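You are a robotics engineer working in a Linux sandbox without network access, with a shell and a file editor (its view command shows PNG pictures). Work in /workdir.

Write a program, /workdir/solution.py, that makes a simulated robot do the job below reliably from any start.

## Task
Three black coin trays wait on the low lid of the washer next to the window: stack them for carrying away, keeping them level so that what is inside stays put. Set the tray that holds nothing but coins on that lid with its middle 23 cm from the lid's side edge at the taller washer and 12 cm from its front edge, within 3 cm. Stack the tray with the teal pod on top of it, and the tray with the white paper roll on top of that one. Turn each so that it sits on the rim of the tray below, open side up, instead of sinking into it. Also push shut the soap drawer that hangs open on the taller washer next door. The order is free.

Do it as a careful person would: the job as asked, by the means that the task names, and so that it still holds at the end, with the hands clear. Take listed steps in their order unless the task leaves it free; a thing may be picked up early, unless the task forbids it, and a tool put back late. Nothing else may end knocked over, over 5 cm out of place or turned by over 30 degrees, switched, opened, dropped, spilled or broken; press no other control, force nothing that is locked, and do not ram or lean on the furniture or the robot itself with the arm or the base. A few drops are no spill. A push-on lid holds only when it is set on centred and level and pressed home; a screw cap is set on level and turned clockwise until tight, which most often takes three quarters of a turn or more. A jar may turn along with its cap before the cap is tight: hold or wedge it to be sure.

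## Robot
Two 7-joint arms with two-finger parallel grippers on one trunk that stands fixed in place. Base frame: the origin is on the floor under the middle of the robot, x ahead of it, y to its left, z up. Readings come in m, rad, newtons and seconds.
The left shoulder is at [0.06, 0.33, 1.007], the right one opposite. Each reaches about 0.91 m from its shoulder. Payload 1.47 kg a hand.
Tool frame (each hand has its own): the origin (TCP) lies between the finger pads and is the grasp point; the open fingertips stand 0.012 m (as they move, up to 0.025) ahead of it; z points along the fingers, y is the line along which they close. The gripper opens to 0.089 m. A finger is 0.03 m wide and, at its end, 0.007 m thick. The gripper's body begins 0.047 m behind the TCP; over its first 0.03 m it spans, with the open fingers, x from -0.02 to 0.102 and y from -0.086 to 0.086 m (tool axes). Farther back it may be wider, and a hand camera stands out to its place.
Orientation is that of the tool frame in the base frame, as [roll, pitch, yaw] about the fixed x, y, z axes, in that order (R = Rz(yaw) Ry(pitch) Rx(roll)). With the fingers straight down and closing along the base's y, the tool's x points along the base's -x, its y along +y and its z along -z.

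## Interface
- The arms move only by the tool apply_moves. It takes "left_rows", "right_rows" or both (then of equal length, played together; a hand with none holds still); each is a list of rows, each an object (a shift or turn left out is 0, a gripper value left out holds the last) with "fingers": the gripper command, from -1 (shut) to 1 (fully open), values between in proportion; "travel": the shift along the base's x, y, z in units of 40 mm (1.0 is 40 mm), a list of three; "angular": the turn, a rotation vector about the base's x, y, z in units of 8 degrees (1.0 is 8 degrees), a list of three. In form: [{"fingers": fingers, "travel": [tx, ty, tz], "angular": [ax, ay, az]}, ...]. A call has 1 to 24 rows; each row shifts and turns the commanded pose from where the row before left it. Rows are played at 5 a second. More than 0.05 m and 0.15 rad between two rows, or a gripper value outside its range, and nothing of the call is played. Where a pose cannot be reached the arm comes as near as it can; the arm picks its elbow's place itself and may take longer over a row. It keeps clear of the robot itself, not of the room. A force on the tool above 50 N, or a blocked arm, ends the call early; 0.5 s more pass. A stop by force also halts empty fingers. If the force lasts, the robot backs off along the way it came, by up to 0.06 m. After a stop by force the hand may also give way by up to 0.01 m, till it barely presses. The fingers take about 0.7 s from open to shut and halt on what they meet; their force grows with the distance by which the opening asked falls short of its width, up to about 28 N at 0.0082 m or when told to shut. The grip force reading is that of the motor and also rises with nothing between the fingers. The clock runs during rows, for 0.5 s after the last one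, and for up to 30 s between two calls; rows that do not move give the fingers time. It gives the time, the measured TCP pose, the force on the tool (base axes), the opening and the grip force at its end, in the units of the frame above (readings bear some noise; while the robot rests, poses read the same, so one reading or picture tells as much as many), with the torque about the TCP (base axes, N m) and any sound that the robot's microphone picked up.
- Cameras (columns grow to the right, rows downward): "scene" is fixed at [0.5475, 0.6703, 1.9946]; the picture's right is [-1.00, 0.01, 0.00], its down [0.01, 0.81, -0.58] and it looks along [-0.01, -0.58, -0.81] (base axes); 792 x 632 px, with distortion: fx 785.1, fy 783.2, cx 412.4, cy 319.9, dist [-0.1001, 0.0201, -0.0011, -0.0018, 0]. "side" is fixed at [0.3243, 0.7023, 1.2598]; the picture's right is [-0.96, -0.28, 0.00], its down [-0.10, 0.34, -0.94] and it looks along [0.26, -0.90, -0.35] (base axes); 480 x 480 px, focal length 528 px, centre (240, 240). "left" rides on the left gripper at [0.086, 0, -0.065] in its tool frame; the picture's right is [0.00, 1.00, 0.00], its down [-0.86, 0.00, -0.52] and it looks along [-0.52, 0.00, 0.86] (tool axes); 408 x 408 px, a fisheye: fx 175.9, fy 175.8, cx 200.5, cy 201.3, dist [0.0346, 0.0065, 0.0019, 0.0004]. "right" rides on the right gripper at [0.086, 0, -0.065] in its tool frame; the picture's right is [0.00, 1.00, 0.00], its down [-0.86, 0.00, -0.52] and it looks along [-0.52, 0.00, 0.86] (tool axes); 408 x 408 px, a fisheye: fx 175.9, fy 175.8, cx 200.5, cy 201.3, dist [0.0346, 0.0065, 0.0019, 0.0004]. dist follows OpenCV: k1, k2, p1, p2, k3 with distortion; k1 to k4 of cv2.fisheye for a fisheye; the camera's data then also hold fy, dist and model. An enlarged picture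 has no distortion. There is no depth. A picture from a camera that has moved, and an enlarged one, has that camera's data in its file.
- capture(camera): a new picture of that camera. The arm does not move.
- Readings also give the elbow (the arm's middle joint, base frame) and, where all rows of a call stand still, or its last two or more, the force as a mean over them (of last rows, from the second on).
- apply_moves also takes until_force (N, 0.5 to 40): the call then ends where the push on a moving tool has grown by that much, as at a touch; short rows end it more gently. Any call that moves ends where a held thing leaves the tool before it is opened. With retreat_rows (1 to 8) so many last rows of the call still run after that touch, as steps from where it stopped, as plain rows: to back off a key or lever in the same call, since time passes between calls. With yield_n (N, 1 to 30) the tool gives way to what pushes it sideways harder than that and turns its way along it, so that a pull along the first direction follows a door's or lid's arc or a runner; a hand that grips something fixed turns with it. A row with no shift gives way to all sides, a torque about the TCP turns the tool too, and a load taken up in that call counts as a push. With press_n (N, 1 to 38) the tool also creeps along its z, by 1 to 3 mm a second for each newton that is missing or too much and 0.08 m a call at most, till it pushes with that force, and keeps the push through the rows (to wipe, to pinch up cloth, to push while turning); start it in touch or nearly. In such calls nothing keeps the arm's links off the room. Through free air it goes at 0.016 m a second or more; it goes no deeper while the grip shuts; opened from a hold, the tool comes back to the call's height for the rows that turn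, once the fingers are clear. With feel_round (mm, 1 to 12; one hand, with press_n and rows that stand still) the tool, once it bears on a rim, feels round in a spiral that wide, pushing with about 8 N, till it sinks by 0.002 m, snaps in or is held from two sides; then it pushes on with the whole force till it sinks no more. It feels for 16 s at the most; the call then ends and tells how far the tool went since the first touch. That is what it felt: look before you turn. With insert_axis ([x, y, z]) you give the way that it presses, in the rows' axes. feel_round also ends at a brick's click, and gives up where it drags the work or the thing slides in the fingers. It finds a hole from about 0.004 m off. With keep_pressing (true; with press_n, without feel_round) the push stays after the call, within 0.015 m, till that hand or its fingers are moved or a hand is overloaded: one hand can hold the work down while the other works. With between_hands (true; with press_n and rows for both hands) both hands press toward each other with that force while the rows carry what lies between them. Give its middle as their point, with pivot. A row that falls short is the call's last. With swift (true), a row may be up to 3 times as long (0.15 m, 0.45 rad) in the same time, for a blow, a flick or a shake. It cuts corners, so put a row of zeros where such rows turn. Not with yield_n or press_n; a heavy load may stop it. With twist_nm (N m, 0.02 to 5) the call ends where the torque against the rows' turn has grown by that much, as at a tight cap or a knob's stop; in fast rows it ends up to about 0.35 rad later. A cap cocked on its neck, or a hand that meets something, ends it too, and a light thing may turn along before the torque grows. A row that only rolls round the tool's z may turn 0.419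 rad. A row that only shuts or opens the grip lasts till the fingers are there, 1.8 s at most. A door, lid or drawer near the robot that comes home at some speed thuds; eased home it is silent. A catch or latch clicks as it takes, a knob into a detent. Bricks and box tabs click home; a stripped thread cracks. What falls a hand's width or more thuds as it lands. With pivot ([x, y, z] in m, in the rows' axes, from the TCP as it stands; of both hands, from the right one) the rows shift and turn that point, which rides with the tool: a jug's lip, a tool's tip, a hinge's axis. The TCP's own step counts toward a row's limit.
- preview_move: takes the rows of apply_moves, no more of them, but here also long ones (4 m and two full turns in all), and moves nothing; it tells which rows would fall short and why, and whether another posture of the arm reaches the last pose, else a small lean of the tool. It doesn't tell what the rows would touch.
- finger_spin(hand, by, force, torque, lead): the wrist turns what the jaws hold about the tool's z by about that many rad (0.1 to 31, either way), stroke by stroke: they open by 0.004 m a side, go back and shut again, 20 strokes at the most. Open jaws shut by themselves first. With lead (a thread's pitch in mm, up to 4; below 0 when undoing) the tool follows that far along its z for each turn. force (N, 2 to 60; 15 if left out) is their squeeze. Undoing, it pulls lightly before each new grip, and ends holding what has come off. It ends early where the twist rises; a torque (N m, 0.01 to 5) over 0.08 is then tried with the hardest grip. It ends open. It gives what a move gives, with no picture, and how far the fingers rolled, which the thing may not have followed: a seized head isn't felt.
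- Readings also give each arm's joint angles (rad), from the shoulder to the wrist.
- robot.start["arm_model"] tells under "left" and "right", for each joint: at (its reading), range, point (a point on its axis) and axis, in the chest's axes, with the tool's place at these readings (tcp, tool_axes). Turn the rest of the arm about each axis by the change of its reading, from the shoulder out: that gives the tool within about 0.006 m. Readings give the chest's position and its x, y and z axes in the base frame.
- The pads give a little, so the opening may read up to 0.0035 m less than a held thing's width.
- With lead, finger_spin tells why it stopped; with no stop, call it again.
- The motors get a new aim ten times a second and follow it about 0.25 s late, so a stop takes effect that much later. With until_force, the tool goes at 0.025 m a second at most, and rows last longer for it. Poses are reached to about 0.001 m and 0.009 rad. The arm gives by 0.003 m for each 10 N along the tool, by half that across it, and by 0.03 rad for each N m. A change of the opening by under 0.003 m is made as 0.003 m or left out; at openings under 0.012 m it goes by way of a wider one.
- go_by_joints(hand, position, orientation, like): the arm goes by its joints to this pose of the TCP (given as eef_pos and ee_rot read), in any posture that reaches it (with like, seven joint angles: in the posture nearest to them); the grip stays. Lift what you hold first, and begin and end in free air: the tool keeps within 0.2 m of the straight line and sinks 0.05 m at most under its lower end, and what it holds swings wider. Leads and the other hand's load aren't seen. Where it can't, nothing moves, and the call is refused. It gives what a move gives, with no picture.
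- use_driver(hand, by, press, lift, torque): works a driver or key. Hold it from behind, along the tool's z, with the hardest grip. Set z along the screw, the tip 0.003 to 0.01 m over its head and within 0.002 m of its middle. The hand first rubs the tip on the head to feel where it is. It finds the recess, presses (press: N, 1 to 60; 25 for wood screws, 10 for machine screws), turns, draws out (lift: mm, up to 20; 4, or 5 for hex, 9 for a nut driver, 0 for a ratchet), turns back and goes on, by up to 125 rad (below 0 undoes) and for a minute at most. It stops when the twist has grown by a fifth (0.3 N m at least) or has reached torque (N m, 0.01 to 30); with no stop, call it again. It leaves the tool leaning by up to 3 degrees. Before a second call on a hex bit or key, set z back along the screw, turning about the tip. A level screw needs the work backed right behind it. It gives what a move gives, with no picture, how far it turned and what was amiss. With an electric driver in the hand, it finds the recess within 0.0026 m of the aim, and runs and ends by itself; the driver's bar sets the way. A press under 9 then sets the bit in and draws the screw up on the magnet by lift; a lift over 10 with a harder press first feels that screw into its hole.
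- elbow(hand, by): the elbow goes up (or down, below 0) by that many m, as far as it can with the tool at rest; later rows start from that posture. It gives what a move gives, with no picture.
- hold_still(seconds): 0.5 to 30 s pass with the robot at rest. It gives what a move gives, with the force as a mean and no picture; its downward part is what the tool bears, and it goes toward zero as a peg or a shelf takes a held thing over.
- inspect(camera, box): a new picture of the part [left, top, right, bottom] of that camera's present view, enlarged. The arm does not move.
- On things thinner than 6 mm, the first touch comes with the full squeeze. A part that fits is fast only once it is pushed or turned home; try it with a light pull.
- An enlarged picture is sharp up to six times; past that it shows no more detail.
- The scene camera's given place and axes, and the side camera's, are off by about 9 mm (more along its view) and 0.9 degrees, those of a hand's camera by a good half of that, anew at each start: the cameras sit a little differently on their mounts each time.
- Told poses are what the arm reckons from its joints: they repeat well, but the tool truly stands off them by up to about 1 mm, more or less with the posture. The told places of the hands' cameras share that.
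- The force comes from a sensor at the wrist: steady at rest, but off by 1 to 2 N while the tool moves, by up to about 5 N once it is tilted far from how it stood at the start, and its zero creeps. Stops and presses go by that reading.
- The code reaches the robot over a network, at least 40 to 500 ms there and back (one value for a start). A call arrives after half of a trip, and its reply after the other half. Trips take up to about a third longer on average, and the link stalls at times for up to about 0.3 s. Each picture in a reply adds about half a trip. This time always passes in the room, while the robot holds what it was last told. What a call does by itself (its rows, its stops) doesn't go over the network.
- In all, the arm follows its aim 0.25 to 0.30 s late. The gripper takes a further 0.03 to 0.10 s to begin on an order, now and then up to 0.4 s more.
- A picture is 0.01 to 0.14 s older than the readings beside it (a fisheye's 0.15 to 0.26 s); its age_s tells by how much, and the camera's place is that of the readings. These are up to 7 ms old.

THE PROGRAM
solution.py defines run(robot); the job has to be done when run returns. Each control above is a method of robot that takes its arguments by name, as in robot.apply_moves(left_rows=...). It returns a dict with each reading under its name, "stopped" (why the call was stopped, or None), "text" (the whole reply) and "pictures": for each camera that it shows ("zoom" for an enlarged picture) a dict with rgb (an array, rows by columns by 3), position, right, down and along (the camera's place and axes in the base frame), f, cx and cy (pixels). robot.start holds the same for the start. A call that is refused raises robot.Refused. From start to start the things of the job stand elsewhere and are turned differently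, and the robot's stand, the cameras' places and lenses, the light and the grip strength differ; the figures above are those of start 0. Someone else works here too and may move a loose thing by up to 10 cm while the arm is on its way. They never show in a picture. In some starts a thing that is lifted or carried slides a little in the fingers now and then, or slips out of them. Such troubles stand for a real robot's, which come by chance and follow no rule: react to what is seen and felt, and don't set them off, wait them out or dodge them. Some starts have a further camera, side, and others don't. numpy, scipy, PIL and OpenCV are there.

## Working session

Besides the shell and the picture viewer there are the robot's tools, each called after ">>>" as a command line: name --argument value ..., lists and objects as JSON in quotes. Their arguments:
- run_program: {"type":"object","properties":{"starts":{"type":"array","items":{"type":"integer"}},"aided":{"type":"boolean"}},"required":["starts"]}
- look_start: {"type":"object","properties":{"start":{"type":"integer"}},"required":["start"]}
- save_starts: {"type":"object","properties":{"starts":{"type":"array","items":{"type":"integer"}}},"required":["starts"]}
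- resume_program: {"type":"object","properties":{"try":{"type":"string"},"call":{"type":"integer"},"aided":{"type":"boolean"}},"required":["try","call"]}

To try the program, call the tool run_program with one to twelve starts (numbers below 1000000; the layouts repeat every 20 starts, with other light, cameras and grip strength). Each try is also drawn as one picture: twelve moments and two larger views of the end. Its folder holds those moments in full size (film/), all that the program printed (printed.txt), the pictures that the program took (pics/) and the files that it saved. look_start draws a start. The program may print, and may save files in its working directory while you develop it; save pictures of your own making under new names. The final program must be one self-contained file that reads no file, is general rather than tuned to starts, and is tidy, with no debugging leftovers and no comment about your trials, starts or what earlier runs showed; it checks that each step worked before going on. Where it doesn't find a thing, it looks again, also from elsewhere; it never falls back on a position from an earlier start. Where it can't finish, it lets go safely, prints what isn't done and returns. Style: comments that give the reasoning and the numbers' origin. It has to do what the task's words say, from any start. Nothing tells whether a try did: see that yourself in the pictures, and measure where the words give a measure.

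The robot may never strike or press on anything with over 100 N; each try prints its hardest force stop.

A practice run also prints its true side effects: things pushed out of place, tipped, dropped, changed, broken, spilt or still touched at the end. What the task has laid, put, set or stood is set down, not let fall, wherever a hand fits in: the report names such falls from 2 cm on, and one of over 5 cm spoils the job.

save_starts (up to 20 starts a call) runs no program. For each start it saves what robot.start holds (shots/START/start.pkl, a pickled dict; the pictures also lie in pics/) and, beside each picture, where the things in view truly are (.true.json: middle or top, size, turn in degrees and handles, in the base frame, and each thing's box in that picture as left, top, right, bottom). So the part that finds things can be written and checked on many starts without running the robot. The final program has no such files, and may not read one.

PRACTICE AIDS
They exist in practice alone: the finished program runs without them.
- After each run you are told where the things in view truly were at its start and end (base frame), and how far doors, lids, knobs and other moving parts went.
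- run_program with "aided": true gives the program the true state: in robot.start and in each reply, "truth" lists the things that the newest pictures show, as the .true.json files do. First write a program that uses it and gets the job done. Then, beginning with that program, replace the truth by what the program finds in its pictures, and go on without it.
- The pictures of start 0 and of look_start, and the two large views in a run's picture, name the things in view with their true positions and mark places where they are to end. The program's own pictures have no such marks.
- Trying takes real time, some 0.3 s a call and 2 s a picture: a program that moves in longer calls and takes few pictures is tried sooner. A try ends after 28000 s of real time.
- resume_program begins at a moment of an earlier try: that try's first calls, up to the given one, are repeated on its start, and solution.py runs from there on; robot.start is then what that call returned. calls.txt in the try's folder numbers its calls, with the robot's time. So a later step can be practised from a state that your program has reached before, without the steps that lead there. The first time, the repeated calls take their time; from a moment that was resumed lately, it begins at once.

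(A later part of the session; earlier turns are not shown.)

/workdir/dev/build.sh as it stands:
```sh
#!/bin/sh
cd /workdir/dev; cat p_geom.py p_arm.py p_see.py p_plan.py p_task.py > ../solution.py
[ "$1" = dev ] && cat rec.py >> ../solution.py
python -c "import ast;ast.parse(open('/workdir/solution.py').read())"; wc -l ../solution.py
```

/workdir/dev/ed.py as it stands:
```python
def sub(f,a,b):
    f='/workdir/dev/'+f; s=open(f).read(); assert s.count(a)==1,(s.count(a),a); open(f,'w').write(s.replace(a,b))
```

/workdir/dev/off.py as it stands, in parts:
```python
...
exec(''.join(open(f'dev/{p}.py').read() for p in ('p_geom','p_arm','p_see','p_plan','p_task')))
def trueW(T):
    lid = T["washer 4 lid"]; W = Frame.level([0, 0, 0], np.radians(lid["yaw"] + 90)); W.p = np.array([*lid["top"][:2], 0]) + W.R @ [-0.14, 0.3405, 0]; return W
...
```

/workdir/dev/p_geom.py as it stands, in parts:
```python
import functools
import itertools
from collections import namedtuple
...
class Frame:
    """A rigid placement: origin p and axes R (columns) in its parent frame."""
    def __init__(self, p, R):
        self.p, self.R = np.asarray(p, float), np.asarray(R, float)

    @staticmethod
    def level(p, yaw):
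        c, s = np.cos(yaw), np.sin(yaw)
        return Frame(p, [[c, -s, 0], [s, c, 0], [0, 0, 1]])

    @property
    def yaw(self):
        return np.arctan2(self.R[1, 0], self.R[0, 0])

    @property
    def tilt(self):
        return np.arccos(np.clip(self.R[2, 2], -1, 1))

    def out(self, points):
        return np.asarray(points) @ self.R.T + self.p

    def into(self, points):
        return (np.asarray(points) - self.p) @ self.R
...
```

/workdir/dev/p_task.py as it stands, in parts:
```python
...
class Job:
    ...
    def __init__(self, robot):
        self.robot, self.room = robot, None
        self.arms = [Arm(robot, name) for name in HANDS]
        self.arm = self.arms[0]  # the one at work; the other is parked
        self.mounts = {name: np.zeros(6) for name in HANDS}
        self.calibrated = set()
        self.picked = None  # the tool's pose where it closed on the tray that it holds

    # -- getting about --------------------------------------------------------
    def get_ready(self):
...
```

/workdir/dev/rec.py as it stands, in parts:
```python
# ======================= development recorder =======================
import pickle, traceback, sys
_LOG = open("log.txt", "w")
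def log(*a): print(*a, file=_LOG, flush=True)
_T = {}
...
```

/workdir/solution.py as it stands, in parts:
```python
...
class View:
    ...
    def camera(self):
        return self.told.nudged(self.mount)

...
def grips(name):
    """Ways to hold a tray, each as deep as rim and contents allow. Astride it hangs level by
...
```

```bash
cd /workdir && python - <<'E'
import sys; sys.path.insert(0,'dev')
from ed import sub
sub('p_geom.py','''    @property
    def tilt(self):
        return np.arccos(np.clip(self.R[2, 2], -1, 1))

''','')
sub('p_geom.py','''import functools
''','''"""Shuts the soap drawer and stacks the three coin trays crosswise on the low washer's lid.

The washer is located by its teal console, which also calibrates the hand camera. The trays are
located by their black outlines and told apart by what they hold. Each move is planned against
a box model of the room and checked by sight and touch; after any surprise the trays are
located anew and the rest is planned from where they then stand.
"""
import functools
''')
sub('p_task.py','''        self.picked = None  # the tool's pose where it closed on the tray that it holds
''','''        self.picked = None  # the tool's pose where it closed on the tray that it holds
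        grips.cache_clear()  # their costs change during a job
''')
sub('rec.py','''import pickle, traceback, sys
''','''import pickle, traceback, sys
Frame.tilt = property(lambda s: np.arccos(np.clip(s.R[2, 2], -1, 1)))
''')
sub('off.py','''def trueW(T):''','''Frame.tilt = property(lambda s: np.arccos(np.clip(s.R[2, 2], -1, 1)))
def trueW(T):''')
E
dev/build.sh && python -c "
import runpy; m=runpy.run_path('/workdir/solution.py'); print('run' in m)"; tail -22 solution.py; md5sum solution.py
```

```text
1125 ../solution.py
True
        if not shut:
            raise CannotFinish("the drawer did not latch")


def run(robot):
    job = Job(robot)
    left_to_do = {"shutting the soap drawer": job.shut_drawer,
                  "stacking the trays": job.stack_trays}
    try:
        job.get_ready()
        if not job.find_trays(job.find_washer()):
            job.survey()
        for step, do in list(left_to_do.items()):
            try:
                do()
                del left_to_do[step]
            except CannotFinish as reason:
                print(f"Gave up {step}: {reason}.")
        job.park()
    except (CannotFinish, robot.Refused) as reason:
        print(f"Stopped: {reason}.")
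    print("Not done: " + " and ".join(left_to_do) if left_to_do else "Done.")
a7100918a6ced267e7c933d0327435ac  solution.py
```

>>> run_program --starts '[1000,1001,1002,1003,1004,1005,1006,1007,1008,1009]'

```text
start 1000: the program ran to its end; ended at 195 s after 109 calls; force stops 0; side effects: none; picture: runs/014_start1000/film.png
truly, at the start (base frame, m): washer 1 coin tray middle [0.718, 0.009, 0.933], turned -90.0 degrees; washer 4 lid top [0.74, -0.211, 0.905], turned -90.0 degrees; washer 2 coin tray middle [0.73, -0.22, 0.933], turned -90.0 degrees; washer 3 coin tray middle [0.73, -0.37, 0.933], turned -90.0 degrees; washer 3 soap drawer middle [0.556, 0.207, 0.794], slid to 0.1 (shut 0.0, open 0.15); washer 3 stop key middle [0.607, 0.335, 0.934], slid to -0.0 (shut 0.0, open 0.003); quarter middle [0.688, -0.236, 0.91], turned -57.0 degrees; quarter middle [0.676, -0.006, 0.91], turned -108.0 degrees; washer 3 start key middle [0.607, 0.385, 0.934], slid to -0.0 (shut 0.0, open 0.003); quarter middle [0.716, -0.235, 0.91], turned -70.0 degrees; quarter middle [0.704, -0.007, 0.91], turned 57.0 degrees
truly, at the end (base frame, m): washer 1 coin tray middle [0.72, -0.101, 0.933], turned -90.0 degrees; washer 4 lid top [0.74, -0.211, 0.905], turned -90.0 degrees; washer 2 coin tray middle [0.719, -0.102, 0.989], turned 0.0 degrees; washer 3 coin tray middle [0.719, -0.102, 1.045], turned -90.0 degrees; washer 3 soap drawer middle [0.656, 0.207, 0.794], slid to -0.0 (shut 0.0, open 0.15); washer 3 hot key middle [0.611, 0.612, 0.959], slid to -0.0 (shut 0.0, open 0.003); washer 3 warm key middle [0.611, 0.578, 0.959], slid to -0.0 (shut 0.0, open 0.003); washer 3 cold key middle [0.611, 0.544, 0.959], slid to -0.0 (shut 0.0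, open 0.003); washer 3 normal key middle [0.606, 0.612, 0.927], slid to -0.0 (shut 0.0, open 0.003); washer 3 gentle key middle [0.606, 0.578, 0.927], slid to -0.0 (shut 0.0, open 0.003); washer 3 quick key middle [0.606, 0.544, 0.927], slid to -0.0 (shut 0.0, open 0.003); washer 3 rinse key middle [0.606, 0.51, 0.927], slid to -0.0 (shut 0.0, open 0.003); sliding window middle [0.214, -0.72, 1.423], slid to 0.0 (shut 0.0, open 0.55)
truly, parts that move: washer 3 soap drawer slides from 0 (shut) to 150 (open) mm: 100 at the start, 0 to 100 on the way, -0 at the end; washer 3 stop key slides from 0 (shut) to 3 (open) mm: -0 at the start, -0 to -0 on the way, -0 at the end; washer 3 start key slides from 0 (shut) to 3 (open) mm: -0 at the start, -0 to -0 on the way, -0 at the end; washer 3 hot key slides from 0 (shut) to 3 (open) mm: -0 at the start, -0 to -0 on the way, -0 at the end; washer 3 warm key slides from 0 (shut) to 3 (open) mm: -0 at the start, -0 to -0 on the way, -0 at the end; washer 3 cold key slides from 0 (shut) to 3 (open) mm: -0 at the start, -0 to -0 on the way, -0 at the end; washer 3 normal key slides from 0 (shut) to 3 (open) mm: -0 at the start, -0 to -0 on the way, -0 at the end; washer 3 gentle key slides from 0 (shut) to 3 (open) mm: -0 at the start, -0 to -0 on the way, -0 at the end
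Looking again: the roll tray slipped out of the fingers.
Done.

start 1001: the program ran to its end; ended at 168 s after 87 calls; force stops 0; side effects: none; picture: runs/014_start1001/film.png
truly, at the start (base frame, m): washer 1 coin tray middle [0.691, 0.139, 0.933], turned -90.0 degrees; washer 4 lid top [0.69, -0.161, 0.905], turned -90.0 degrees; washer 2 coin tray middle [0.68, -0.17, 0.933], turned -90.0 degrees; washer 3 coin tray middle [0.68, -0.32, 0.933], turned -90.0 degrees; washer 3 soap drawer middle [0.506, 0.257, 0.794], slid to 0.1 (shut 0.0, open 0.15); dollar coin middle [0.649, 0.154, 0.91], turned -108.0 degrees; quarter middle [0.649, 0.124, 0.91], turned -108.0 degrees; washer 3 stop key middle [0.557, 0.385, 0.934], slid to -0.0 (shut 0.0, open 0.003); quarter middle [0.638, -0.186, 0.91], turned -57.0 degrees; dollar coin middle [0.638, -0.154, 0.91], turned 17.0 degrees; quarter middle [0.677, 0.155, 0.91], turned 62.0 degrees; quarter middle [0.677, 0.123, 0.91], turned 57.0 degrees; dollar coin middle [0.638, -0.304, 0.91], turned -5.0 degrees; quarter middle [0.666, -0.185, 0.91], turned -70.0 degrees; quarter middle [0.666, -0.155, 0.91], turned 172.0 degrees; washer 3 start key middle [0.557, 0.435, 0.934], slid to -0.0 (shut 0.0, open 0.003)
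truly, at the end (base frame, m): washer 1 coin tray middle [0.669, -0.05, 0.933], turned -90.0 degrees; washer 4 lid top [0.69, -0.161, 0.905], turned -90.0 degrees; washer 2 coin tray middle [0.671, -0.05, 0.989], turned 1.0 degrees; washer 3 coin tray middle [0.67, -0.05, 1.045], turned -90.0 degrees; washer 3 soap drawer middle [0.606, 0.257, 0.794], slid to -0.0 (shut 0.0, open 0.15); washer 3 cold key middle [0.561, 0.594, 0.959], slid to -0.0 (shut 0.0, open 0.003); washer 3 warm key middle [0.561, 0.628, 0.959], slid to -0.0 (shut 0.0, open 0.003); washer 3 hot key middle [0.561, 0.662, 0.959], slid to -0.0 (shut 0.0, open 0.003); washer 3 quick key middle [0.556, 0.594, 0.927], slid to -0.0 (shut 0.0, open 0.003); washer 3 gentle key middle [0.556, 0.628, 0.927], slid to -0.0 (shut 0.0, open 0.003); washer 3 rinse key middle [0.556, 0.56, 0.927], slid to -0.0 (shut 0.0, open 0.003); washer 3 normal key middle [0.556, 0.662, 0.927], slid to -0.0 (shut 0.0, open 0.003); washer 3 start key middle [0.557, 0.435, 0.934], slid to -0.0 (shut 0.0, open 0.003); sliding window middle [0.164, -0.67, 1.423], slid to 0.0 (shut 0.0, open 0.55); washer 3 stop key middle [0.557, 0.385, 0.934], slid to -0.0 (shut 0.0, open 0.003); washer 3 vault lock middle [0.59, 0.775, 0.93], turned to 0.0 degrees (shut 0.0, open 90.0)
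truly, parts that move: washer 3 soap drawer slides from 0 (shut) to 150 (open) mm: 100 at the start, -0 to 100 on the way, -0 at the end; washer 3 stop key slides from 0 (shut) to 3 (open) mm: -0 at the start, -0 to -0 on the way, -0 at the end; washer 3 start key slides from 0 (shut) to 3 (open) mm: -0 at the start, -0 to -0 on the way, -0 at the end; washer 3 cold key slides from 0 (shut) to 3 (open) mm: -0 at the start, -0 to -0 on the way, -0 at the end; washer 3 warm key slides from 0 (shut) to 3 (open) mm: -0 at the start, -0 to -0 on the way, -0 at the end; washer 3 hot key slides from 0 (shut) to 3 (open) mm: -0 at the start, -0 to -0 on the way, -0 at the end; washer 3 quick key slides from 0 (shut) to 3 (open) mm: -0 at the start, -0 to -0 on the way, -0 at the end; washer 3 gentle key slides from 0 (shut) to 3 (open) mm: -0 at the start, -0 to -0 on the way, -0 at the end
Done.

start 1002: the program ran to its end; ended at 174 s after 88 calls; force stops 0; side effects: none; picture: runs/014_start1002/film.png
truly, at the start (base frame, m): washer 1 coin tray middle [0.679, 0.087, 0.933], turned -90.0 degrees; washer 4 lid top [0.69, -0.161, 0.905], turned -90.0 degrees; washer 2 coin tray middle [0.68, -0.17, 0.933], turned -90.0 degrees; washer 3 coin tray middle [0.68, -0.32, 0.933], turned -90.0 degrees; washer 3 soap drawer middle [0.506, 0.257, 0.794], slid to 0.1 (shut 0.0, open 0.15); washer 3 cold key middle [0.561, 0.594, 0.959], slid to -0.0 (shut 0.0, open 0.003); washer 3 warm key middle [0.561, 0.628, 0.959], slid to -0.0 (shut 0.0, open 0.003); washer 3 hot key middle [0.561, 0.662, 0.959], slid to -0.0 (shut 0.0, open 0.003); washer 3 quick key middle [0.556, 0.594, 0.927], slid to -0.0 (shut 0.0, open 0.003); washer 3 gentle key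 middle [0.556, 0.628, 0.927], slid to -0.0 (shut 0.0, open 0.003); washer 3 rinse key middle [0.556, 0.56, 0.927], slid to -0.0 (shut 0.0, open 0.003); washer 3 normal key middle [0.556, 0.662, 0.927], slid to -0.0 (shut 0.0, open 0.003); washer 3 start key middle [0.557, 0.435, 0.934], slid to -0.0 (shut 0.0, open 0.003); washer 3 stop key middle [0.557, 0.385, 0.934], slid to -0.0 (shut 0.0, open 0.003); quarter middle [0.666, -0.185, 0.91], turned -70.0 degrees; washer 3 coin vault middle [0.65, 0.775, 0.899], slid to 0.0 (shut 0.0, open 0.16)
truly, at the end (base frame, m): washer 1 coin tray middle [0.669, -0.05, 0.933], turned -90.0 degrees; washer 4 lid top [0.69, -0.161, 0.905], turned -90.0 degrees; washer 2 coin tray middle [0.67, -0.05, 0.989], turned 0.0 degrees; washer 3 coin tray middle [0.668, -0.049, 1.045], turned -90.0 degrees; washer 3 soap drawer middle [0.606, 0.257, 0.794], slid to -0.0 (shut 0.0, open 0.15); washer 3 cold key middle [0.561, 0.594, 0.959], slid to -0.0 (shut 0.0, open 0.003); washer 3 warm key middle [0.561, 0.628, 0.959], slid to -0.0 (shut 0.0, open 0.003); washer 3 hot key middle [0.561, 0.662, 0.959], slid to -0.0 (shut 0.0, open 0.003); washer 3 quick key middle [0.556, 0.594, 0.927], slid to -0.0 (shut 0.0, open 0.003); washer 3 gentle key middle [0.556, 0.628, 0.927], slid to -0.0 (shut 0.0, open 0.003); washer 3 rinse key middle [0.556, 0.56, 0.927], slid to -0.0 (shut 0.0, open 0.003); washer 3 normal key middle [0.556, 0.662, 0.927], slid to -0.0 (shut 0.0, open 0.003); washer 3 start key middle [0.557, 0.435, 0.934], slid to -0.0 (shut 0.0, open 0.003); sliding window middle [0.164, -0.67, 1.423], slid to 0.0 (shut 0.0, open 0.55); washer 3 stop key middle [0.557, 0.385, 0.934], slid to -0.0 (shut 0.0, open 0.003)
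truly, parts that move: washer 3 soap drawer slides from 0 (shut) to 150 (open) mm: 100 at the start, -0 to 100 on the way, -0 at the end; washer 3 cold key slides from 0 (shut) to 3 (open) mm: -0 at the start, -0 to -0 on the way, -0 at the end; washer 3 warm key slides from 0 (shut) to 3 (open) mm: -0 at the start, -0 to -0 on the way, -0 at the end; washer 3 hot key slides from 0 (shut) to 3 (open) mm: -0 at the start, -0 to -0 on the way, -0 at the end; washer 3 quick key slides from 0 (shut) to 3 (open) mm: -0 at the start, -0 to -0 on the way, -0 at the end; washer 3 gentle key slides from 0 (shut) to 3 (open) mm: -0 at the start, -0 to -0 on the way, -0 at the end; washer 3 rinse key slides from 0 (shut) to 3 (open) mm: -0 at the start, -0 to -0 on the way, -0 at the end; washer 3 normal key slides from 0 (shut) to 3 (open) mm: -0 at the start, -0 to -0 on the way, -0 at the end
Done.

start 1003: the program ran to its end; ended at 167 s after 86 calls; force stops 0; side effects: none; picture: runs/014_start1003/film.png
truly, at the start (base frame, m): washer 1 coin tray middle [0.712, 0.154, 0.933], turned -90.0 degrees; washer 4 lid top [0.74, -0.111, 0.905], turned -90.0 degrees; washer 2 coin tray middle [0.73, -0.12, 0.933], turned -90.0 degrees; washer 3 coin tray middle [0.73, -0.27, 0.933], turned -90.0 degrees; washer 3 soap drawer middle [0.556, 0.307, 0.794], slid to 0.1 (shut 0.0, open 0.15); dollar coin middle [0.67, 0.169, 0.91], turned -108.0 degrees; quarter middle [0.67, 0.139, 0.91], turned -108.0 degrees; washer 3 stop key middle [0.607, 0.435, 0.934], slid to -0.0 (shut 0.0, open 0.003); quarter middle [0.688, -0.136, 0.91], turned -57.0 degrees
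truly, at the end (base frame, m): washer 1 coin tray middle [0.72, 0.0, 0.933], turned -110.0 degrees; washer 4 lid top [0.74, -0.111, 0.905], turned -90.0 degrees; washer 2 coin tray middle [0.719, -0.001, 0.989], turned -20.0 degrees; washer 3 coin tray middle [0.719, 0.0, 1.045], turned -110.0 degrees; washer 3 soap drawer middle [0.656, 0.307, 0.794], slid to -0.0 (shut 0.0, open 0.15); sliding window middle [0.214, -0.62, 1.423], slid to 0.0 (shut 0.0, open 0.55); washer 3 cold key middle [0.611, 0.644, 0.959], slid to -0.0 (shut 0.0, open 0.003); washer 3 warm key middle [0.611, 0.678, 0.959], slid to -0.0 (shut 0.0, open 0.003); washer 3 hot key middle [0.611, 0.712, 0.959], slid to -0.0 (shut 0.0, open 0.003); washer 3 rinse key middle [0.606, 0.61, 0.927], slid to -0.0 (shut 0.0, open 0.003); washer 3 quick key middle [0.606, 0.644, 0.927], slid to -0.0 (shut 0.0, open 0.003); washer 3 gentle key middle [0.606, 0.678, 0.927], slid to -0.0 (shut 0.0, open 0.003); washer 3 start key middle [0.607, 0.485, 0.934], slid to -0.0 (shut 0.0, open 0.003); washer 3 normal key middle [0.606, 0.712, 0.927], slid to -0.0 (shut 0.0, open 0.003); washer 3 stop key middle [0.607, 0.435, 0.934], slid to -0.0 (shut 0.0, open 0.003)
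truly, parts that move: washer 3 soap drawer slides from 0 (shut) to 150 (open) mm: 100 at the start, 0 to 100 on the way, -0 at the end; washer 3 stop key slides from 0 (shut) to 3 (open) mm: -0 at the start, -0 to -0 on the way, -0 at the end; washer 3 cold key slides from 0 (shut) to 3 (open) mm: -0 at the start, -0 to -0 on the way, -0 at the end; washer 3 warm key slides from 0 (shut) to 3 (open) mm: -0 at the start, -0 to -0 on the way, -0 at the end; washer 3 hot key slides from 0 (shut) to 3 (open) mm: -0 at the start, -0 to -0 on the way, -0 at the end; washer 3 rinse key slides from 0 (shut) to 3 (open) mm: -0 at the start, -0 to -0 on the way, -0 at the end; washer 3 quick key slides from 0 (shut) to 3 (open) mm: -0 at the start, -0 to -0 on the way, -0 at the end; washer 3 gentle key slides from 0 (shut) to 3 (open) mm: -0 at the start, -0 to -0 on the way, -0 at the end
Done.

start 1004: the program ran to its end; ended at 156 s after 87 calls; force stops 0; side effects: none; picture: runs/014_start1004/film.png
truly, at the start (base frame, m): washer 1 coin tray middle [0.555, -0.384, 0.933], turned -135.0 degrees; washer 4 lid top [0.41, -0.566, 0.905], turned -135.0 degrees; washer 2 coin tray middle [0.396, -0.566, 0.933], turned -135.0 degrees; washer 3 coin tray middle [0.29, -0.672, 0.933], turned -135.0 degrees; washer 3 soap drawer middle [0.575, -0.14, 0.794], slid to 0.1 (shut 0.0, open 0.15); dollar coin middle [0.378, -0.525, 0.91], turned -28.0 degrees; quarter middle [0.355, -0.547, 0.91], turned -102.0 degrees; quarter middle [0.397, -0.545, 0.91], turned 127.0 degrees; quarter middle [0.376, -0.566, 0.91], turned -115.0 degrees; detergent pod middle [0.417, -0.587, 0.92], turned -135.0 degrees; quarter middle [0.417, -0.564, 0.91],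 turned 102.0 degrees; dollar coin middle [0.395, -0.587, 0.91], turned -81.0 degrees; quarter middle [0.515, -0.365, 0.91], turned -153.0 degrees; quarter middle [0.534, -0.385, 0.91], turned 12.0 degrees; ticket roll middle [0.29, -0.672, 0.939], turned -135.0 degrees; washer 3 stop key middle [0.702, -0.086, 0.934], slid to -0.0 (shut 0.0, open 0.003)
truly, at the end (base frame, m): washer 1 coin tray middle [0.473, -0.474, 0.933], turned -135.0 degrees; washer 4 lid top [0.41, -0.566, 0.905], turned -135.0 degrees; washer 2 coin tray middle [0.476, -0.474, 0.989], turned 135.0 degrees; washer 3 coin tray middle [0.474, -0.473, 1.045], turned -135.0 degrees; washer 3 soap drawer middle [0.646, -0.211, 0.794], slid to -0.0 (shut 0.0, open 0.15); quarter middle [0.433, -0.454, 1.022], turned 75.0 degrees; dollar coin middle [0.456, -0.431, 1.022], turned -50.0 degrees; ticket roll middle [0.475, -0.472, 1.051], turned -135.0 degrees; quarter middle [0.453, -0.473, 1.022], turned -77.0 degrees; quarter middle [0.476, -0.45, 1.022], turned 21.0 degrees; detergent pod middle [0.455, -0.496, 0.976], turned 135.0 degrees; quarter middle [0.494, -0.433, 0.966], turned 168.0 degrees; quarter middle [0.477, -0.495, 0.966], turned 12.0 degrees; dollar coin middle [0.517, -0.456, 0.966], turned -117.0 degrees; quarter middle [0.433, -0.454, 0.91], turned -153.0 degrees; dollar coin middle [0.455, -0.433, 0.91], turned -153.0 degrees
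truly, parts that move: washer 3 soap drawer slides from 0 (shut) to 150 (open) mm: 100 at the start, 0 to 100 on the way, -0 at the end; washer 3 stop key slides from 0 (shut) to 3 (open) mm: -0 at the start, -0 to -0 on the way, -0 at the end; washer 4 cold key slides from 0 (shut) to 3 (open) mm: -0 at the start, -0 to -0 on the way, -0 at the end; washer 4 warm key slides from 0 (shut) to 3 (open) mm: -0 at the start, -0 to -0 on the way, -0 at the end; washer 4 soap drawer slides from 0 (shut) to 150 (open) mm: 0 at the start, 0 to 0 on the way, 0 at the end; washer 4 stop key slides from 0 (shut) to 3 (open) mm: -0 at the start, -0 to -0 on the way, -0 at the end; washer 4 start key slides from 0 (shut) to 3 (open) mm: -0 at the start, -0 to -0 on the way, -0 at the end; washer 3 start key slides from 0 (shut) to 3 (open) mm: -0 at the start, -0 to -0 on the way, -0 at the end
Done.

start 1005: the program ran to its end; ended at 176 s after 85 calls; force stops 0; side effects: none; picture: runs/014_start1005/film.png
truly, at the start (base frame, m): washer 1 coin tray middle [0.691, 0.093, 0.933], turned -90.0 degrees; washer 4 lid top [0.69, -0.161, 0.905], turned -90.0 degrees; washer 2 coin tray middle [0.68, -0.17, 0.933], turned -90.0 degrees; washer 3 coin tray middle [0.68, -0.32, 0.933], turned -90.0 degrees; washer 3 soap drawer middle [0.506, 0.257, 0.794], slid to 0.1 (shut 0.0, open 0.15); dollar coin middle [0.638, -0.154, 0.91], turned 17.0 degrees; quarter middle [0.638, -0.186, 0.91], turned -57.0 degrees; washer 3 stop key middle [0.557, 0.385, 0.934], slid to -0.0 (shut 0.0, open 0.003); quarter middle [0.666, -0.155, 0.91], turned 172.0 degrees; quarter middle [0.666, -0.185, 0.91], turned -70.0 degrees; dollar coin middle [0.638, -0.304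, 0.91], turned -5.0 degrees; quarter middle [0.694, -0.154, 0.91], turned 147.0 degrees; dollar coin middle [0.694, -0.186, 0.91], turned -36.0 degrees; washer 3 start key middle [0.557, 0.435, 0.934], slid to -0.0 (shut 0.0, open 0.003)
truly, at the end (base frame, m): washer 1 coin tray middle [0.671, -0.051, 0.933], turned -90.0 degrees; washer 4 lid top [0.69, -0.161, 0.905], turned -90.0 degrees; washer 2 coin tray middle [0.67, -0.051, 0.989], turned -1.0 degrees; washer 3 coin tray middle [0.672, -0.049, 1.045], turned -91.0 degrees; washer 3 soap drawer middle [0.606, 0.257, 0.794], slid to -0.0 (shut 0.0, open 0.15); washer 3 cold key middle [0.561, 0.594, 0.959], slid to -0.0 (shut 0.0, open 0.003); washer 3 warm key middle [0.561, 0.628, 0.959], slid to -0.0 (shut 0.0, open 0.003); washer 3 hot key middle [0.561, 0.662, 0.959], slid to -0.0 (shut 0.0, open 0.003); washer 3 quick key middle [0.556, 0.594, 0.927], slid to -0.0 (shut 0.0, open 0.003); washer 3 gentle key middle [0.556, 0.628, 0.927], slid to -0.0 (shut 0.0, open 0.003); washer 3 rinse key middle [0.556, 0.56, 0.927], slid to -0.0 (shut 0.0, open 0.003); washer 3 normal key middle [0.556, 0.662, 0.927], slid to -0.0 (shut 0.0, open 0.003); washer 3 start key middle [0.557, 0.435, 0.934], slid to -0.0 (shut 0.0, open 0.003); sliding window middle [0.164, -0.67, 1.423], slid to 0.0 (shut 0.0, open 0.55); washer 3 stop key middle [0.557, 0.385, 0.934], slid to -0.0 (shut 0.0, open 0.003)
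truly, parts that move: washer 3 soap drawer slides from 0 (shut) to 150 (open) mm: 100 at the start, 0 to 100 on the way, -0 at the end; washer 3 stop key slides from 0 (shut) to 3 (open) mm: -0 at the start, -0 to -0 on the way, -0 at the end; washer 3 start key slides from 0 (shut) to 3 (open) mm: -0 at the start, -0 to -0 on the way, -0 at the end; washer 3 cold key slides from 0 (shut) to 3 (open) mm: -0 at the start, -0 to -0 on the way, -0 at the end; washer 3 warm key slides from 0 (shut) to 3 (open) mm: -0 at the start, -0 to -0 on the way, -0 at the end; washer 3 hot key slides from 0 (shut) to 3 (open) mm: -0 at the start, -0 to -0 on the way, -0 at the end; washer 3 quick key slides from 0 (shut) to 3 (open) mm: -0 at the start, -0 to -0 on the way, -0 at the end; washer 3 gentle key slides from 0 (shut) to 3 (open) mm: -0 at the start, -0 to -0 on the way, -0 at the end
Done.

start 1006: the program ran to its end; ended at 164 s after 87 calls; force stops 0; side effects: none; picture: runs/014_start1006/film.png
truly, at the start (base frame, m): washer 1 coin tray middle [0.517, -0.419, 0.933], turned -135.0 degrees; washer 4 lid top [0.374, -0.602, 0.905], turned -135.0 degrees; washer 2 coin tray middle [0.361, -0.601, 0.933], turned -135.0 degrees; washer 3 coin tray middle [0.255, -0.707, 0.933], turned -135.0 degrees; washer 3 soap drawer middle [0.54, -0.176, 0.794], slid to 0.1 (shut 0.0, open 0.15); quarter middle [0.362, -0.58, 0.91], turned 127.0 degrees; washer 3 stop key middle [0.666, -0.122, 0.934], slid to -0.0 (shut 0.0, open 0.003); quarter middle [0.34, -0.602, 0.91], turned -115.0 degrees; quarter middle [0.382, -0.6, 0.91], turned 102.0 degrees; detergent pod middle [0.382, -0.622, 0.92], turned -135.0 degrees; quarter middle [0.477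, -0.4, 0.91], turned -153.0 degrees; dollar coin middle [0.36, -0.622, 0.91], turned -81.0 degrees; quarter middle [0.496, -0.421, 0.91], turned 12.0 degrees; washer 3 start key middle [0.702, -0.086, 0.934], slid to -0.0 (shut 0.0, open 0.003); dollar coin middle [0.516, -0.44, 0.91], turned 59.0 degrees; quarter middle [0.518, -0.398, 0.91], turned 17.0 degrees
truly, at the end (base frame, m): washer 1 coin tray middle [0.438, -0.509, 0.933], turned -135.0 degrees; washer 4 lid top [0.374, -0.602, 0.905], turned -135.0 degrees; washer 2 coin tray middle [0.44, -0.508, 0.989], turned 136.0 degrees; washer 3 coin tray middle [0.439, -0.509, 1.045], turned -134.0 degrees; washer 3 soap drawer middle [0.611, -0.246, 0.794], slid to -0.0 (shut 0.0, open 0.15); dollar coin middle [0.42, -0.468, 1.022], turned -49.0 degrees; quarter middle [0.398, -0.491, 1.022], turned 75.0 degrees; ticket roll middle [0.439, -0.509, 1.051], turned -134.0 degrees; quarter middle [0.457, -0.466, 0.966], turned 169.0 degrees; quarter middle [0.48, -0.527, 1.022], turned 77.0 degrees; detergent pod middle [0.418, -0.529, 0.976], turned 135.0 degrees; dollar coin middle [0.48, -0.489, 0.966], turned -117.0 degrees; quarter middle [0.441, -0.529, 0.966], turned 12.0 degrees; dollar coin middle [0.419, -0.469, 0.91], turned -153.0 degrees; quarter middle [0.397, -0.49, 0.91], turned -153.0 degrees; quarter middle [0.439, -0.488, 0.91], turned 18.0 degrees
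truly, parts that move: washer 3 soap drawer slides from 0 (shut) to 150 (open) mm: 100 at the start, 0 to 100 on the way, -0 at the end; washer 3 stop key slides from 0 (shut) to 3 (open) mm: -0 at the start, -0 to -0 on the way, -0 at the end; washer 3 start key slides from 0 (shut) to 3 (open) mm: -0 at the start, -0 to -0 on the way, -0 at the end; washer 4 cold key slides from 0 (shut) to 3 (open) mm: -0 at the start, -0 to -0 on the way, -0 at the end; washer 4 warm key slides from 0 (shut) to 3 (open) mm: -0 at the start, -0 to -0 on the way, -0 at the end; washer 4 hot key slides from 0 (shut) to 3 (open) mm: -0 at the start, -0 to -0 on the way, -0 at the end; washer 4 stop key slides from 0 (shut) to 3 (open) mm: -0 at the start, -0 to -0 on the way, -0 at the end; washer 4 soap drawer slides from 0 (shut) to 150 (open) mm: 0 at the start, 0 to 0 on the way, 0 at the end
Done.

start 1007: the program ran to its end; ended at 155 s after 87 calls; force stops 0; side effects: none; picture: runs/014_start1007/film.png
truly, at the start (base frame, m): washer 1 coin tray middle [0.692, 0.046, 0.933], turned -90.0 degrees; washer 4 lid top [0.69, -0.211, 0.905], turned -90.0 degrees; washer 2 coin tray middle [0.68, -0.22, 0.933], turned -90.0 degrees; washer 3 coin tray middle [0.68, -0.37, 0.933], turned -90.0 degrees; washer 3 soap drawer middle [0.506, 0.207, 0.794], slid to 0.1 (shut 0.0, open 0.15); washer 3 stop key middle [0.557, 0.335, 0.934], slid to -0.0 (shut 0.0, open 0.003); quarter middle [0.65, 0.031, 0.91], turned -108.0 degrees; quarter middle [0.638, -0.236, 0.91], turned -57.0 degrees; quarter middle [0.678, 0.03, 0.91], turned 57.0 degrees; washer 3 start key middle [0.557, 0.385, 0.934], slid to -0.0 (shut 0.0, open 0.003); quarter middle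 [0.666, -0.235, 0.91], turned -70.0 degrees; quarter middle [0.706, 0.061, 0.91], turned -80.0 degrees; dollar coin middle [0.706, 0.03, 0.91], turned 104.0 degrees; quarter middle [0.638, -0.386, 0.91], turned 120.0 degrees
truly, at the end (base frame, m): washer 1 coin tray middle [0.67, -0.1, 0.933], turned -90.0 degrees; washer 4 lid top [0.69, -0.211, 0.905], turned -90.0 degrees; washer 2 coin tray middle [0.675, -0.097, 0.989], turned 0.0 degrees; washer 3 coin tray middle [0.669, -0.098, 1.045], turned -90.0 degrees; washer 3 soap drawer middle [0.606, 0.207, 0.794], slid to -0.0 (shut 0.0, open 0.15); washer 3 hot key middle [0.561, 0.612, 0.959], slid to -0.0 (shut 0.0, open 0.003); washer 3 warm key middle [0.561, 0.578, 0.959], slid to -0.0 (shut 0.0, open 0.003); washer 3 cold key middle [0.561, 0.544, 0.959], slid to -0.0 (shut 0.0, open 0.003); washer 3 normal key middle [0.556, 0.612, 0.927], slid to -0.0 (shut 0.0, open 0.003); washer 3 gentle key middle [0.556, 0.578, 0.927], slid to -0.0 (shut 0.0, open 0.003); washer 3 quick key middle [0.556, 0.544, 0.927], slid to -0.0 (shut 0.0, open 0.003); washer 3 rinse key middle [0.556, 0.51, 0.927], slid to -0.0 (shut 0.0, open 0.003); washer 3 vault lock middle [0.59, 0.725, 0.93], turned to 0.0 degrees (shut 0.0, open 90.0); quarter middle [0.627, -0.114, 1.022], turned 119.0 degrees; washer 3 start key middle [0.557, 0.385, 0.934], slid to -0.0 (shut 0.0, open 0.003)
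truly, parts that move: washer 3 soap drawer slides from 0 (shut) to 150 (open) mm: 100 at the start, 0 to 100 on the way, -0 at the end; washer 3 stop key slides from 0 (shut) to 3 (open) mm: -0 at the start, -0 to -0 on the way, -0 at the end; washer 3 start key slides from 0 (shut) to 3 (open) mm: -0 at the start, -0 to -0 on the way, -0 at the end; washer 3 hot key slides from 0 (shut) to 3 (open) mm: -0 at the start, -0 to -0 on the way, -0 at the end; washer 3 warm key slides from 0 (shut) to 3 (open) mm: -0 at the start, -0 to -0 on the way, -0 at the end; washer 3 cold key slides from 0 (shut) to 3 (open) mm: -0 at the start, -0 to -0 on the way, -0 at the end; washer 3 normal key slides from 0 (shut) to 3 (open) mm: -0 at the start, -0 to -0 on the way, -0 at the end; washer 3 gentle key slides from 0 (shut) to 3 (open) mm: -0 at the start, -0 to -0 on the way, -0 at the end
Done.

start 1008: the program ran to its end; ended at 168 s after 90 calls; force stops 0; side effects: none; picture: runs/014_start1008/film.png
truly, at the start (base frame, m): washer 1 coin tray middle [0.679, 0.157, 0.933], turned -90.0 degrees; washer 4 lid top [0.69, -0.111, 0.905], turned -90.0 degrees; washer 2 coin tray middle [0.68, -0.12, 0.933], turned -90.0 degrees; washer 3 coin tray middle [0.68, -0.27, 0.933], turned -90.0 degrees; washer 3 soap drawer middle [0.506, 0.307, 0.794], slid to 0.1 (shut 0.0, open 0.15); dollar coin middle [0.637, 0.172, 0.91], turned -108.0 degrees; quarter middle [0.637, 0.142, 0.91], turned -108.0 degrees; washer 3 stop key middle [0.557, 0.435, 0.934], slid to -0.0 (shut 0.0, open 0.003); quarter middle [0.665, 0.173, 0.91], turned 62.0 degrees; quarter middle [0.665, 0.141, 0.91], turned 57.0 degrees; quarter middle [0.638, -0.136, 0.91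], turned -57.0 degrees; dollar coin middle [0.638, -0.104, 0.91], turned 17.0 degrees; washer 3 start key middle [0.557, 0.485, 0.934], slid to -0.0 (shut 0.0, open 0.003); quarter middle [0.693, 0.172, 0.91], turned -80.0 degrees; dollar coin middle [0.693, 0.141, 0.91], turned 104.0 degrees; dollar coin middle [0.638, -0.254, 0.91], turned -5.0 degrees
truly, at the end (base frame, m): washer 1 coin tray middle [0.671, 0.0, 0.933], turned -91.0 degrees; washer 4 lid top [0.69, -0.111, 0.905], turned -90.0 degrees; washer 2 coin tray middle [0.672, 0.001, 0.989], turned 0.0 degrees; washer 3 coin tray middle [0.671, 0.001, 1.045], turned -90.0 degrees; washer 3 soap drawer middle [0.606, 0.307, 0.794], slid to -0.0 (shut 0.0, open 0.15); washer 3 cold key middle [0.561, 0.644, 0.959], slid to -0.0 (shut 0.0, open 0.003); washer 3 warm key middle [0.561, 0.678, 0.959], slid to -0.0 (shut 0.0, open 0.003); washer 3 hot key middle [0.561, 0.712, 0.959], slid to -0.0 (shut 0.0, open 0.003); washer 3 rinse key middle [0.556, 0.61, 0.927], slid to -0.0 (shut 0.0, open 0.003); washer 3 quick key middle [0.556, 0.644, 0.927], slid to -0.0 (shut 0.0, open 0.003); washer 3 gentle key middle [0.556, 0.678, 0.927], slid to -0.0 (shut 0.0, open 0.003); sliding window middle [0.164, -0.62, 1.423], slid to 0.0 (shut 0.0, open 0.55); washer 3 start key middle [0.557, 0.485, 0.934], slid to -0.0 (shut 0.0, open 0.003); washer 3 normal key middle [0.556, 0.712, 0.927], slid to -0.0 (shut 0.0, open 0.003); washer 3 stop key middle [0.557, 0.435, 0.934], slid to -0.0 (shut 0.0, open 0.003)
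truly, parts that move: washer 3 soap drawer slides from 0 (shut) to 150 (open) mm: 100 at the start, -0 to 100 on the way, -0 at the end; washer 3 stop key slides from 0 (shut) to 3 (open) mm: -0 at the start, -0 to -0 on the way, -0 at the end; washer 3 start key slides from 0 (shut) to 3 (open) mm: -0 at the start, -0 to -0 on the way, -0 at the end; washer 3 cold key slides from 0 (shut) to 3 (open) mm: -0 at the start, -0 to -0 on the way, -0 at the end; washer 3 warm key slides from 0 (shut) to 3 (open) mm: -0 at the start, -0 to -0 on the way, -0 at the end; washer 3 hot key slides from 0 (shut) to 3 (open) mm: -0 at the start, -0 to -0 on the way, -0 at the end; washer 3 rinse key slides from 0 (shut) to 3 (open) mm: -0 at the start, -0 to -0 on the way, -0 at the end; washer 3 quick key slides from 0 (shut) to 3 (open) mm: -0 at the start, -0 to -0 on the way, -0 at the end
Done.

start 1009: the program ran to its end; ended at 187 s after 86 calls; force stops 0; side effects: none; picture: runs/014_start1009/film.png
truly, at the start (base frame, m): washer 1 coin tray middle [0.535, -0.447, 0.933], turned -135.0 degrees; washer 4 lid top [0.374, -0.602, 0.905], turned -135.0 degrees; washer 2 coin tray middle [0.361, -0.601, 0.933], turned -135.0 degrees; washer 3 coin tray middle [0.255, -0.707, 0.933], turned -135.0 degrees; washer 3 soap drawer middle [0.54, -0.176, 0.794], slid to 0.1 (shut 0.0, open 0.15); quarter middle [0.514, -0.449, 0.91], turned 12.0 degrees; quarter middle [0.362, -0.58, 0.91], turned 127.0 degrees; quarter middle [0.537, -0.426, 0.91], turned 17.0 degrees; dollar coin middle [0.534, -0.469, 0.91], turned 59.0 degrees; quarter middle [0.382, -0.6, 0.91], turned 102.0 degrees; quarter middle [0.34, -0.602, 0.91], turned -115.0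 degrees; detergent pod middle [0.382, -0.622, 0.92], turned -135.0 degrees; quarter middle [0.556, -0.446, 0.91], turned -125.0 degrees; dollar coin middle [0.36, -0.622, 0.91], turned -81.0 degrees; washer 4 cold key middle [0.633, -0.571, 0.996], slid to -0.0 (shut 0.0, open 0.003); washer 4 rinse key middle [0.606, -0.591, 0.964], slid to -0.0 (shut 0.0, open 0.003)
truly, at the end (base frame, m): washer 1 coin tray middle [0.438, -0.509, 0.933], turned -135.0 degrees; washer 4 lid top [0.374, -0.602, 0.905], turned -135.0 degrees; washer 2 coin tray middle [0.44, -0.507, 0.989], turned 135.0 degrees; washer 3 coin tray middle [0.438, -0.506, 1.045], turned -135.0 degrees; washer 3 soap drawer middle [0.611, -0.246, 0.794], slid to -0.0 (shut 0.0, open 0.15); dollar coin middle [0.42, -0.465, 1.022], turned -49.0 degrees; quarter middle [0.397, -0.488, 1.022], turned 75.0 degrees; ticket roll middle [0.438, -0.507, 1.051], turned -135.0 degrees; quarter middle [0.458, -0.466, 0.966], turned 168.0 degrees; quarter middle [0.479, -0.525, 1.022], turned 77.0 degrees; detergent pod middle [0.418, -0.528, 0.976], turned 135.0 degrees; quarter middle [0.461, -0.508, 0.966], turned 38.0 degrees; dollar coin middle [0.481, -0.489, 0.966], turned -117.0 degrees; quarter middle [0.441, -0.528, 0.966], turned 12.0 degrees; dollar coin middle [0.419, -0.468, 0.91], turned -153.0 degrees; quarter middle [0.398, -0.489, 0.91], turned -154.0 degrees
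truly, parts that move: washer 3 soap drawer slides from 0 (shut) to 150 (open) mm: 100 at the start, 0 to 100 on the way, -0 at the end; washer 4 cold key slides from 0 (shut) to 3 (open) mm: -0 at the start, -0 to -0 on the way, -0 at the end; washer 4 rinse key slides from 0 (shut) to 3 (open) mm: -0 at the start, -0 to -0 on the way, -0 at the end; washer 4 warm key slides from 0 (shut) to 3 (open) mm: -0 at the start, -0 to -0 on the way, -0 at the end; washer 4 hot key slides from 0 (shut) to 3 (open) mm: -0 at the start, -0 to -0 on the way, -0 at the end; washer 4 soap drawer slides from 0 (shut) to 150 (open) mm: 0 at the start, 0 to 0 on the way, 0 at the end; washer 4 stop key slides from 0 (shut) to 3 (open) mm: -0 at the start, -0 to -0 on the way, -0 at the end; washer 3 stop key slides from 0 (shut) to 3 (open) mm: -0 at the start, -0 to -0 on the way, -0 at the end
Done.
```

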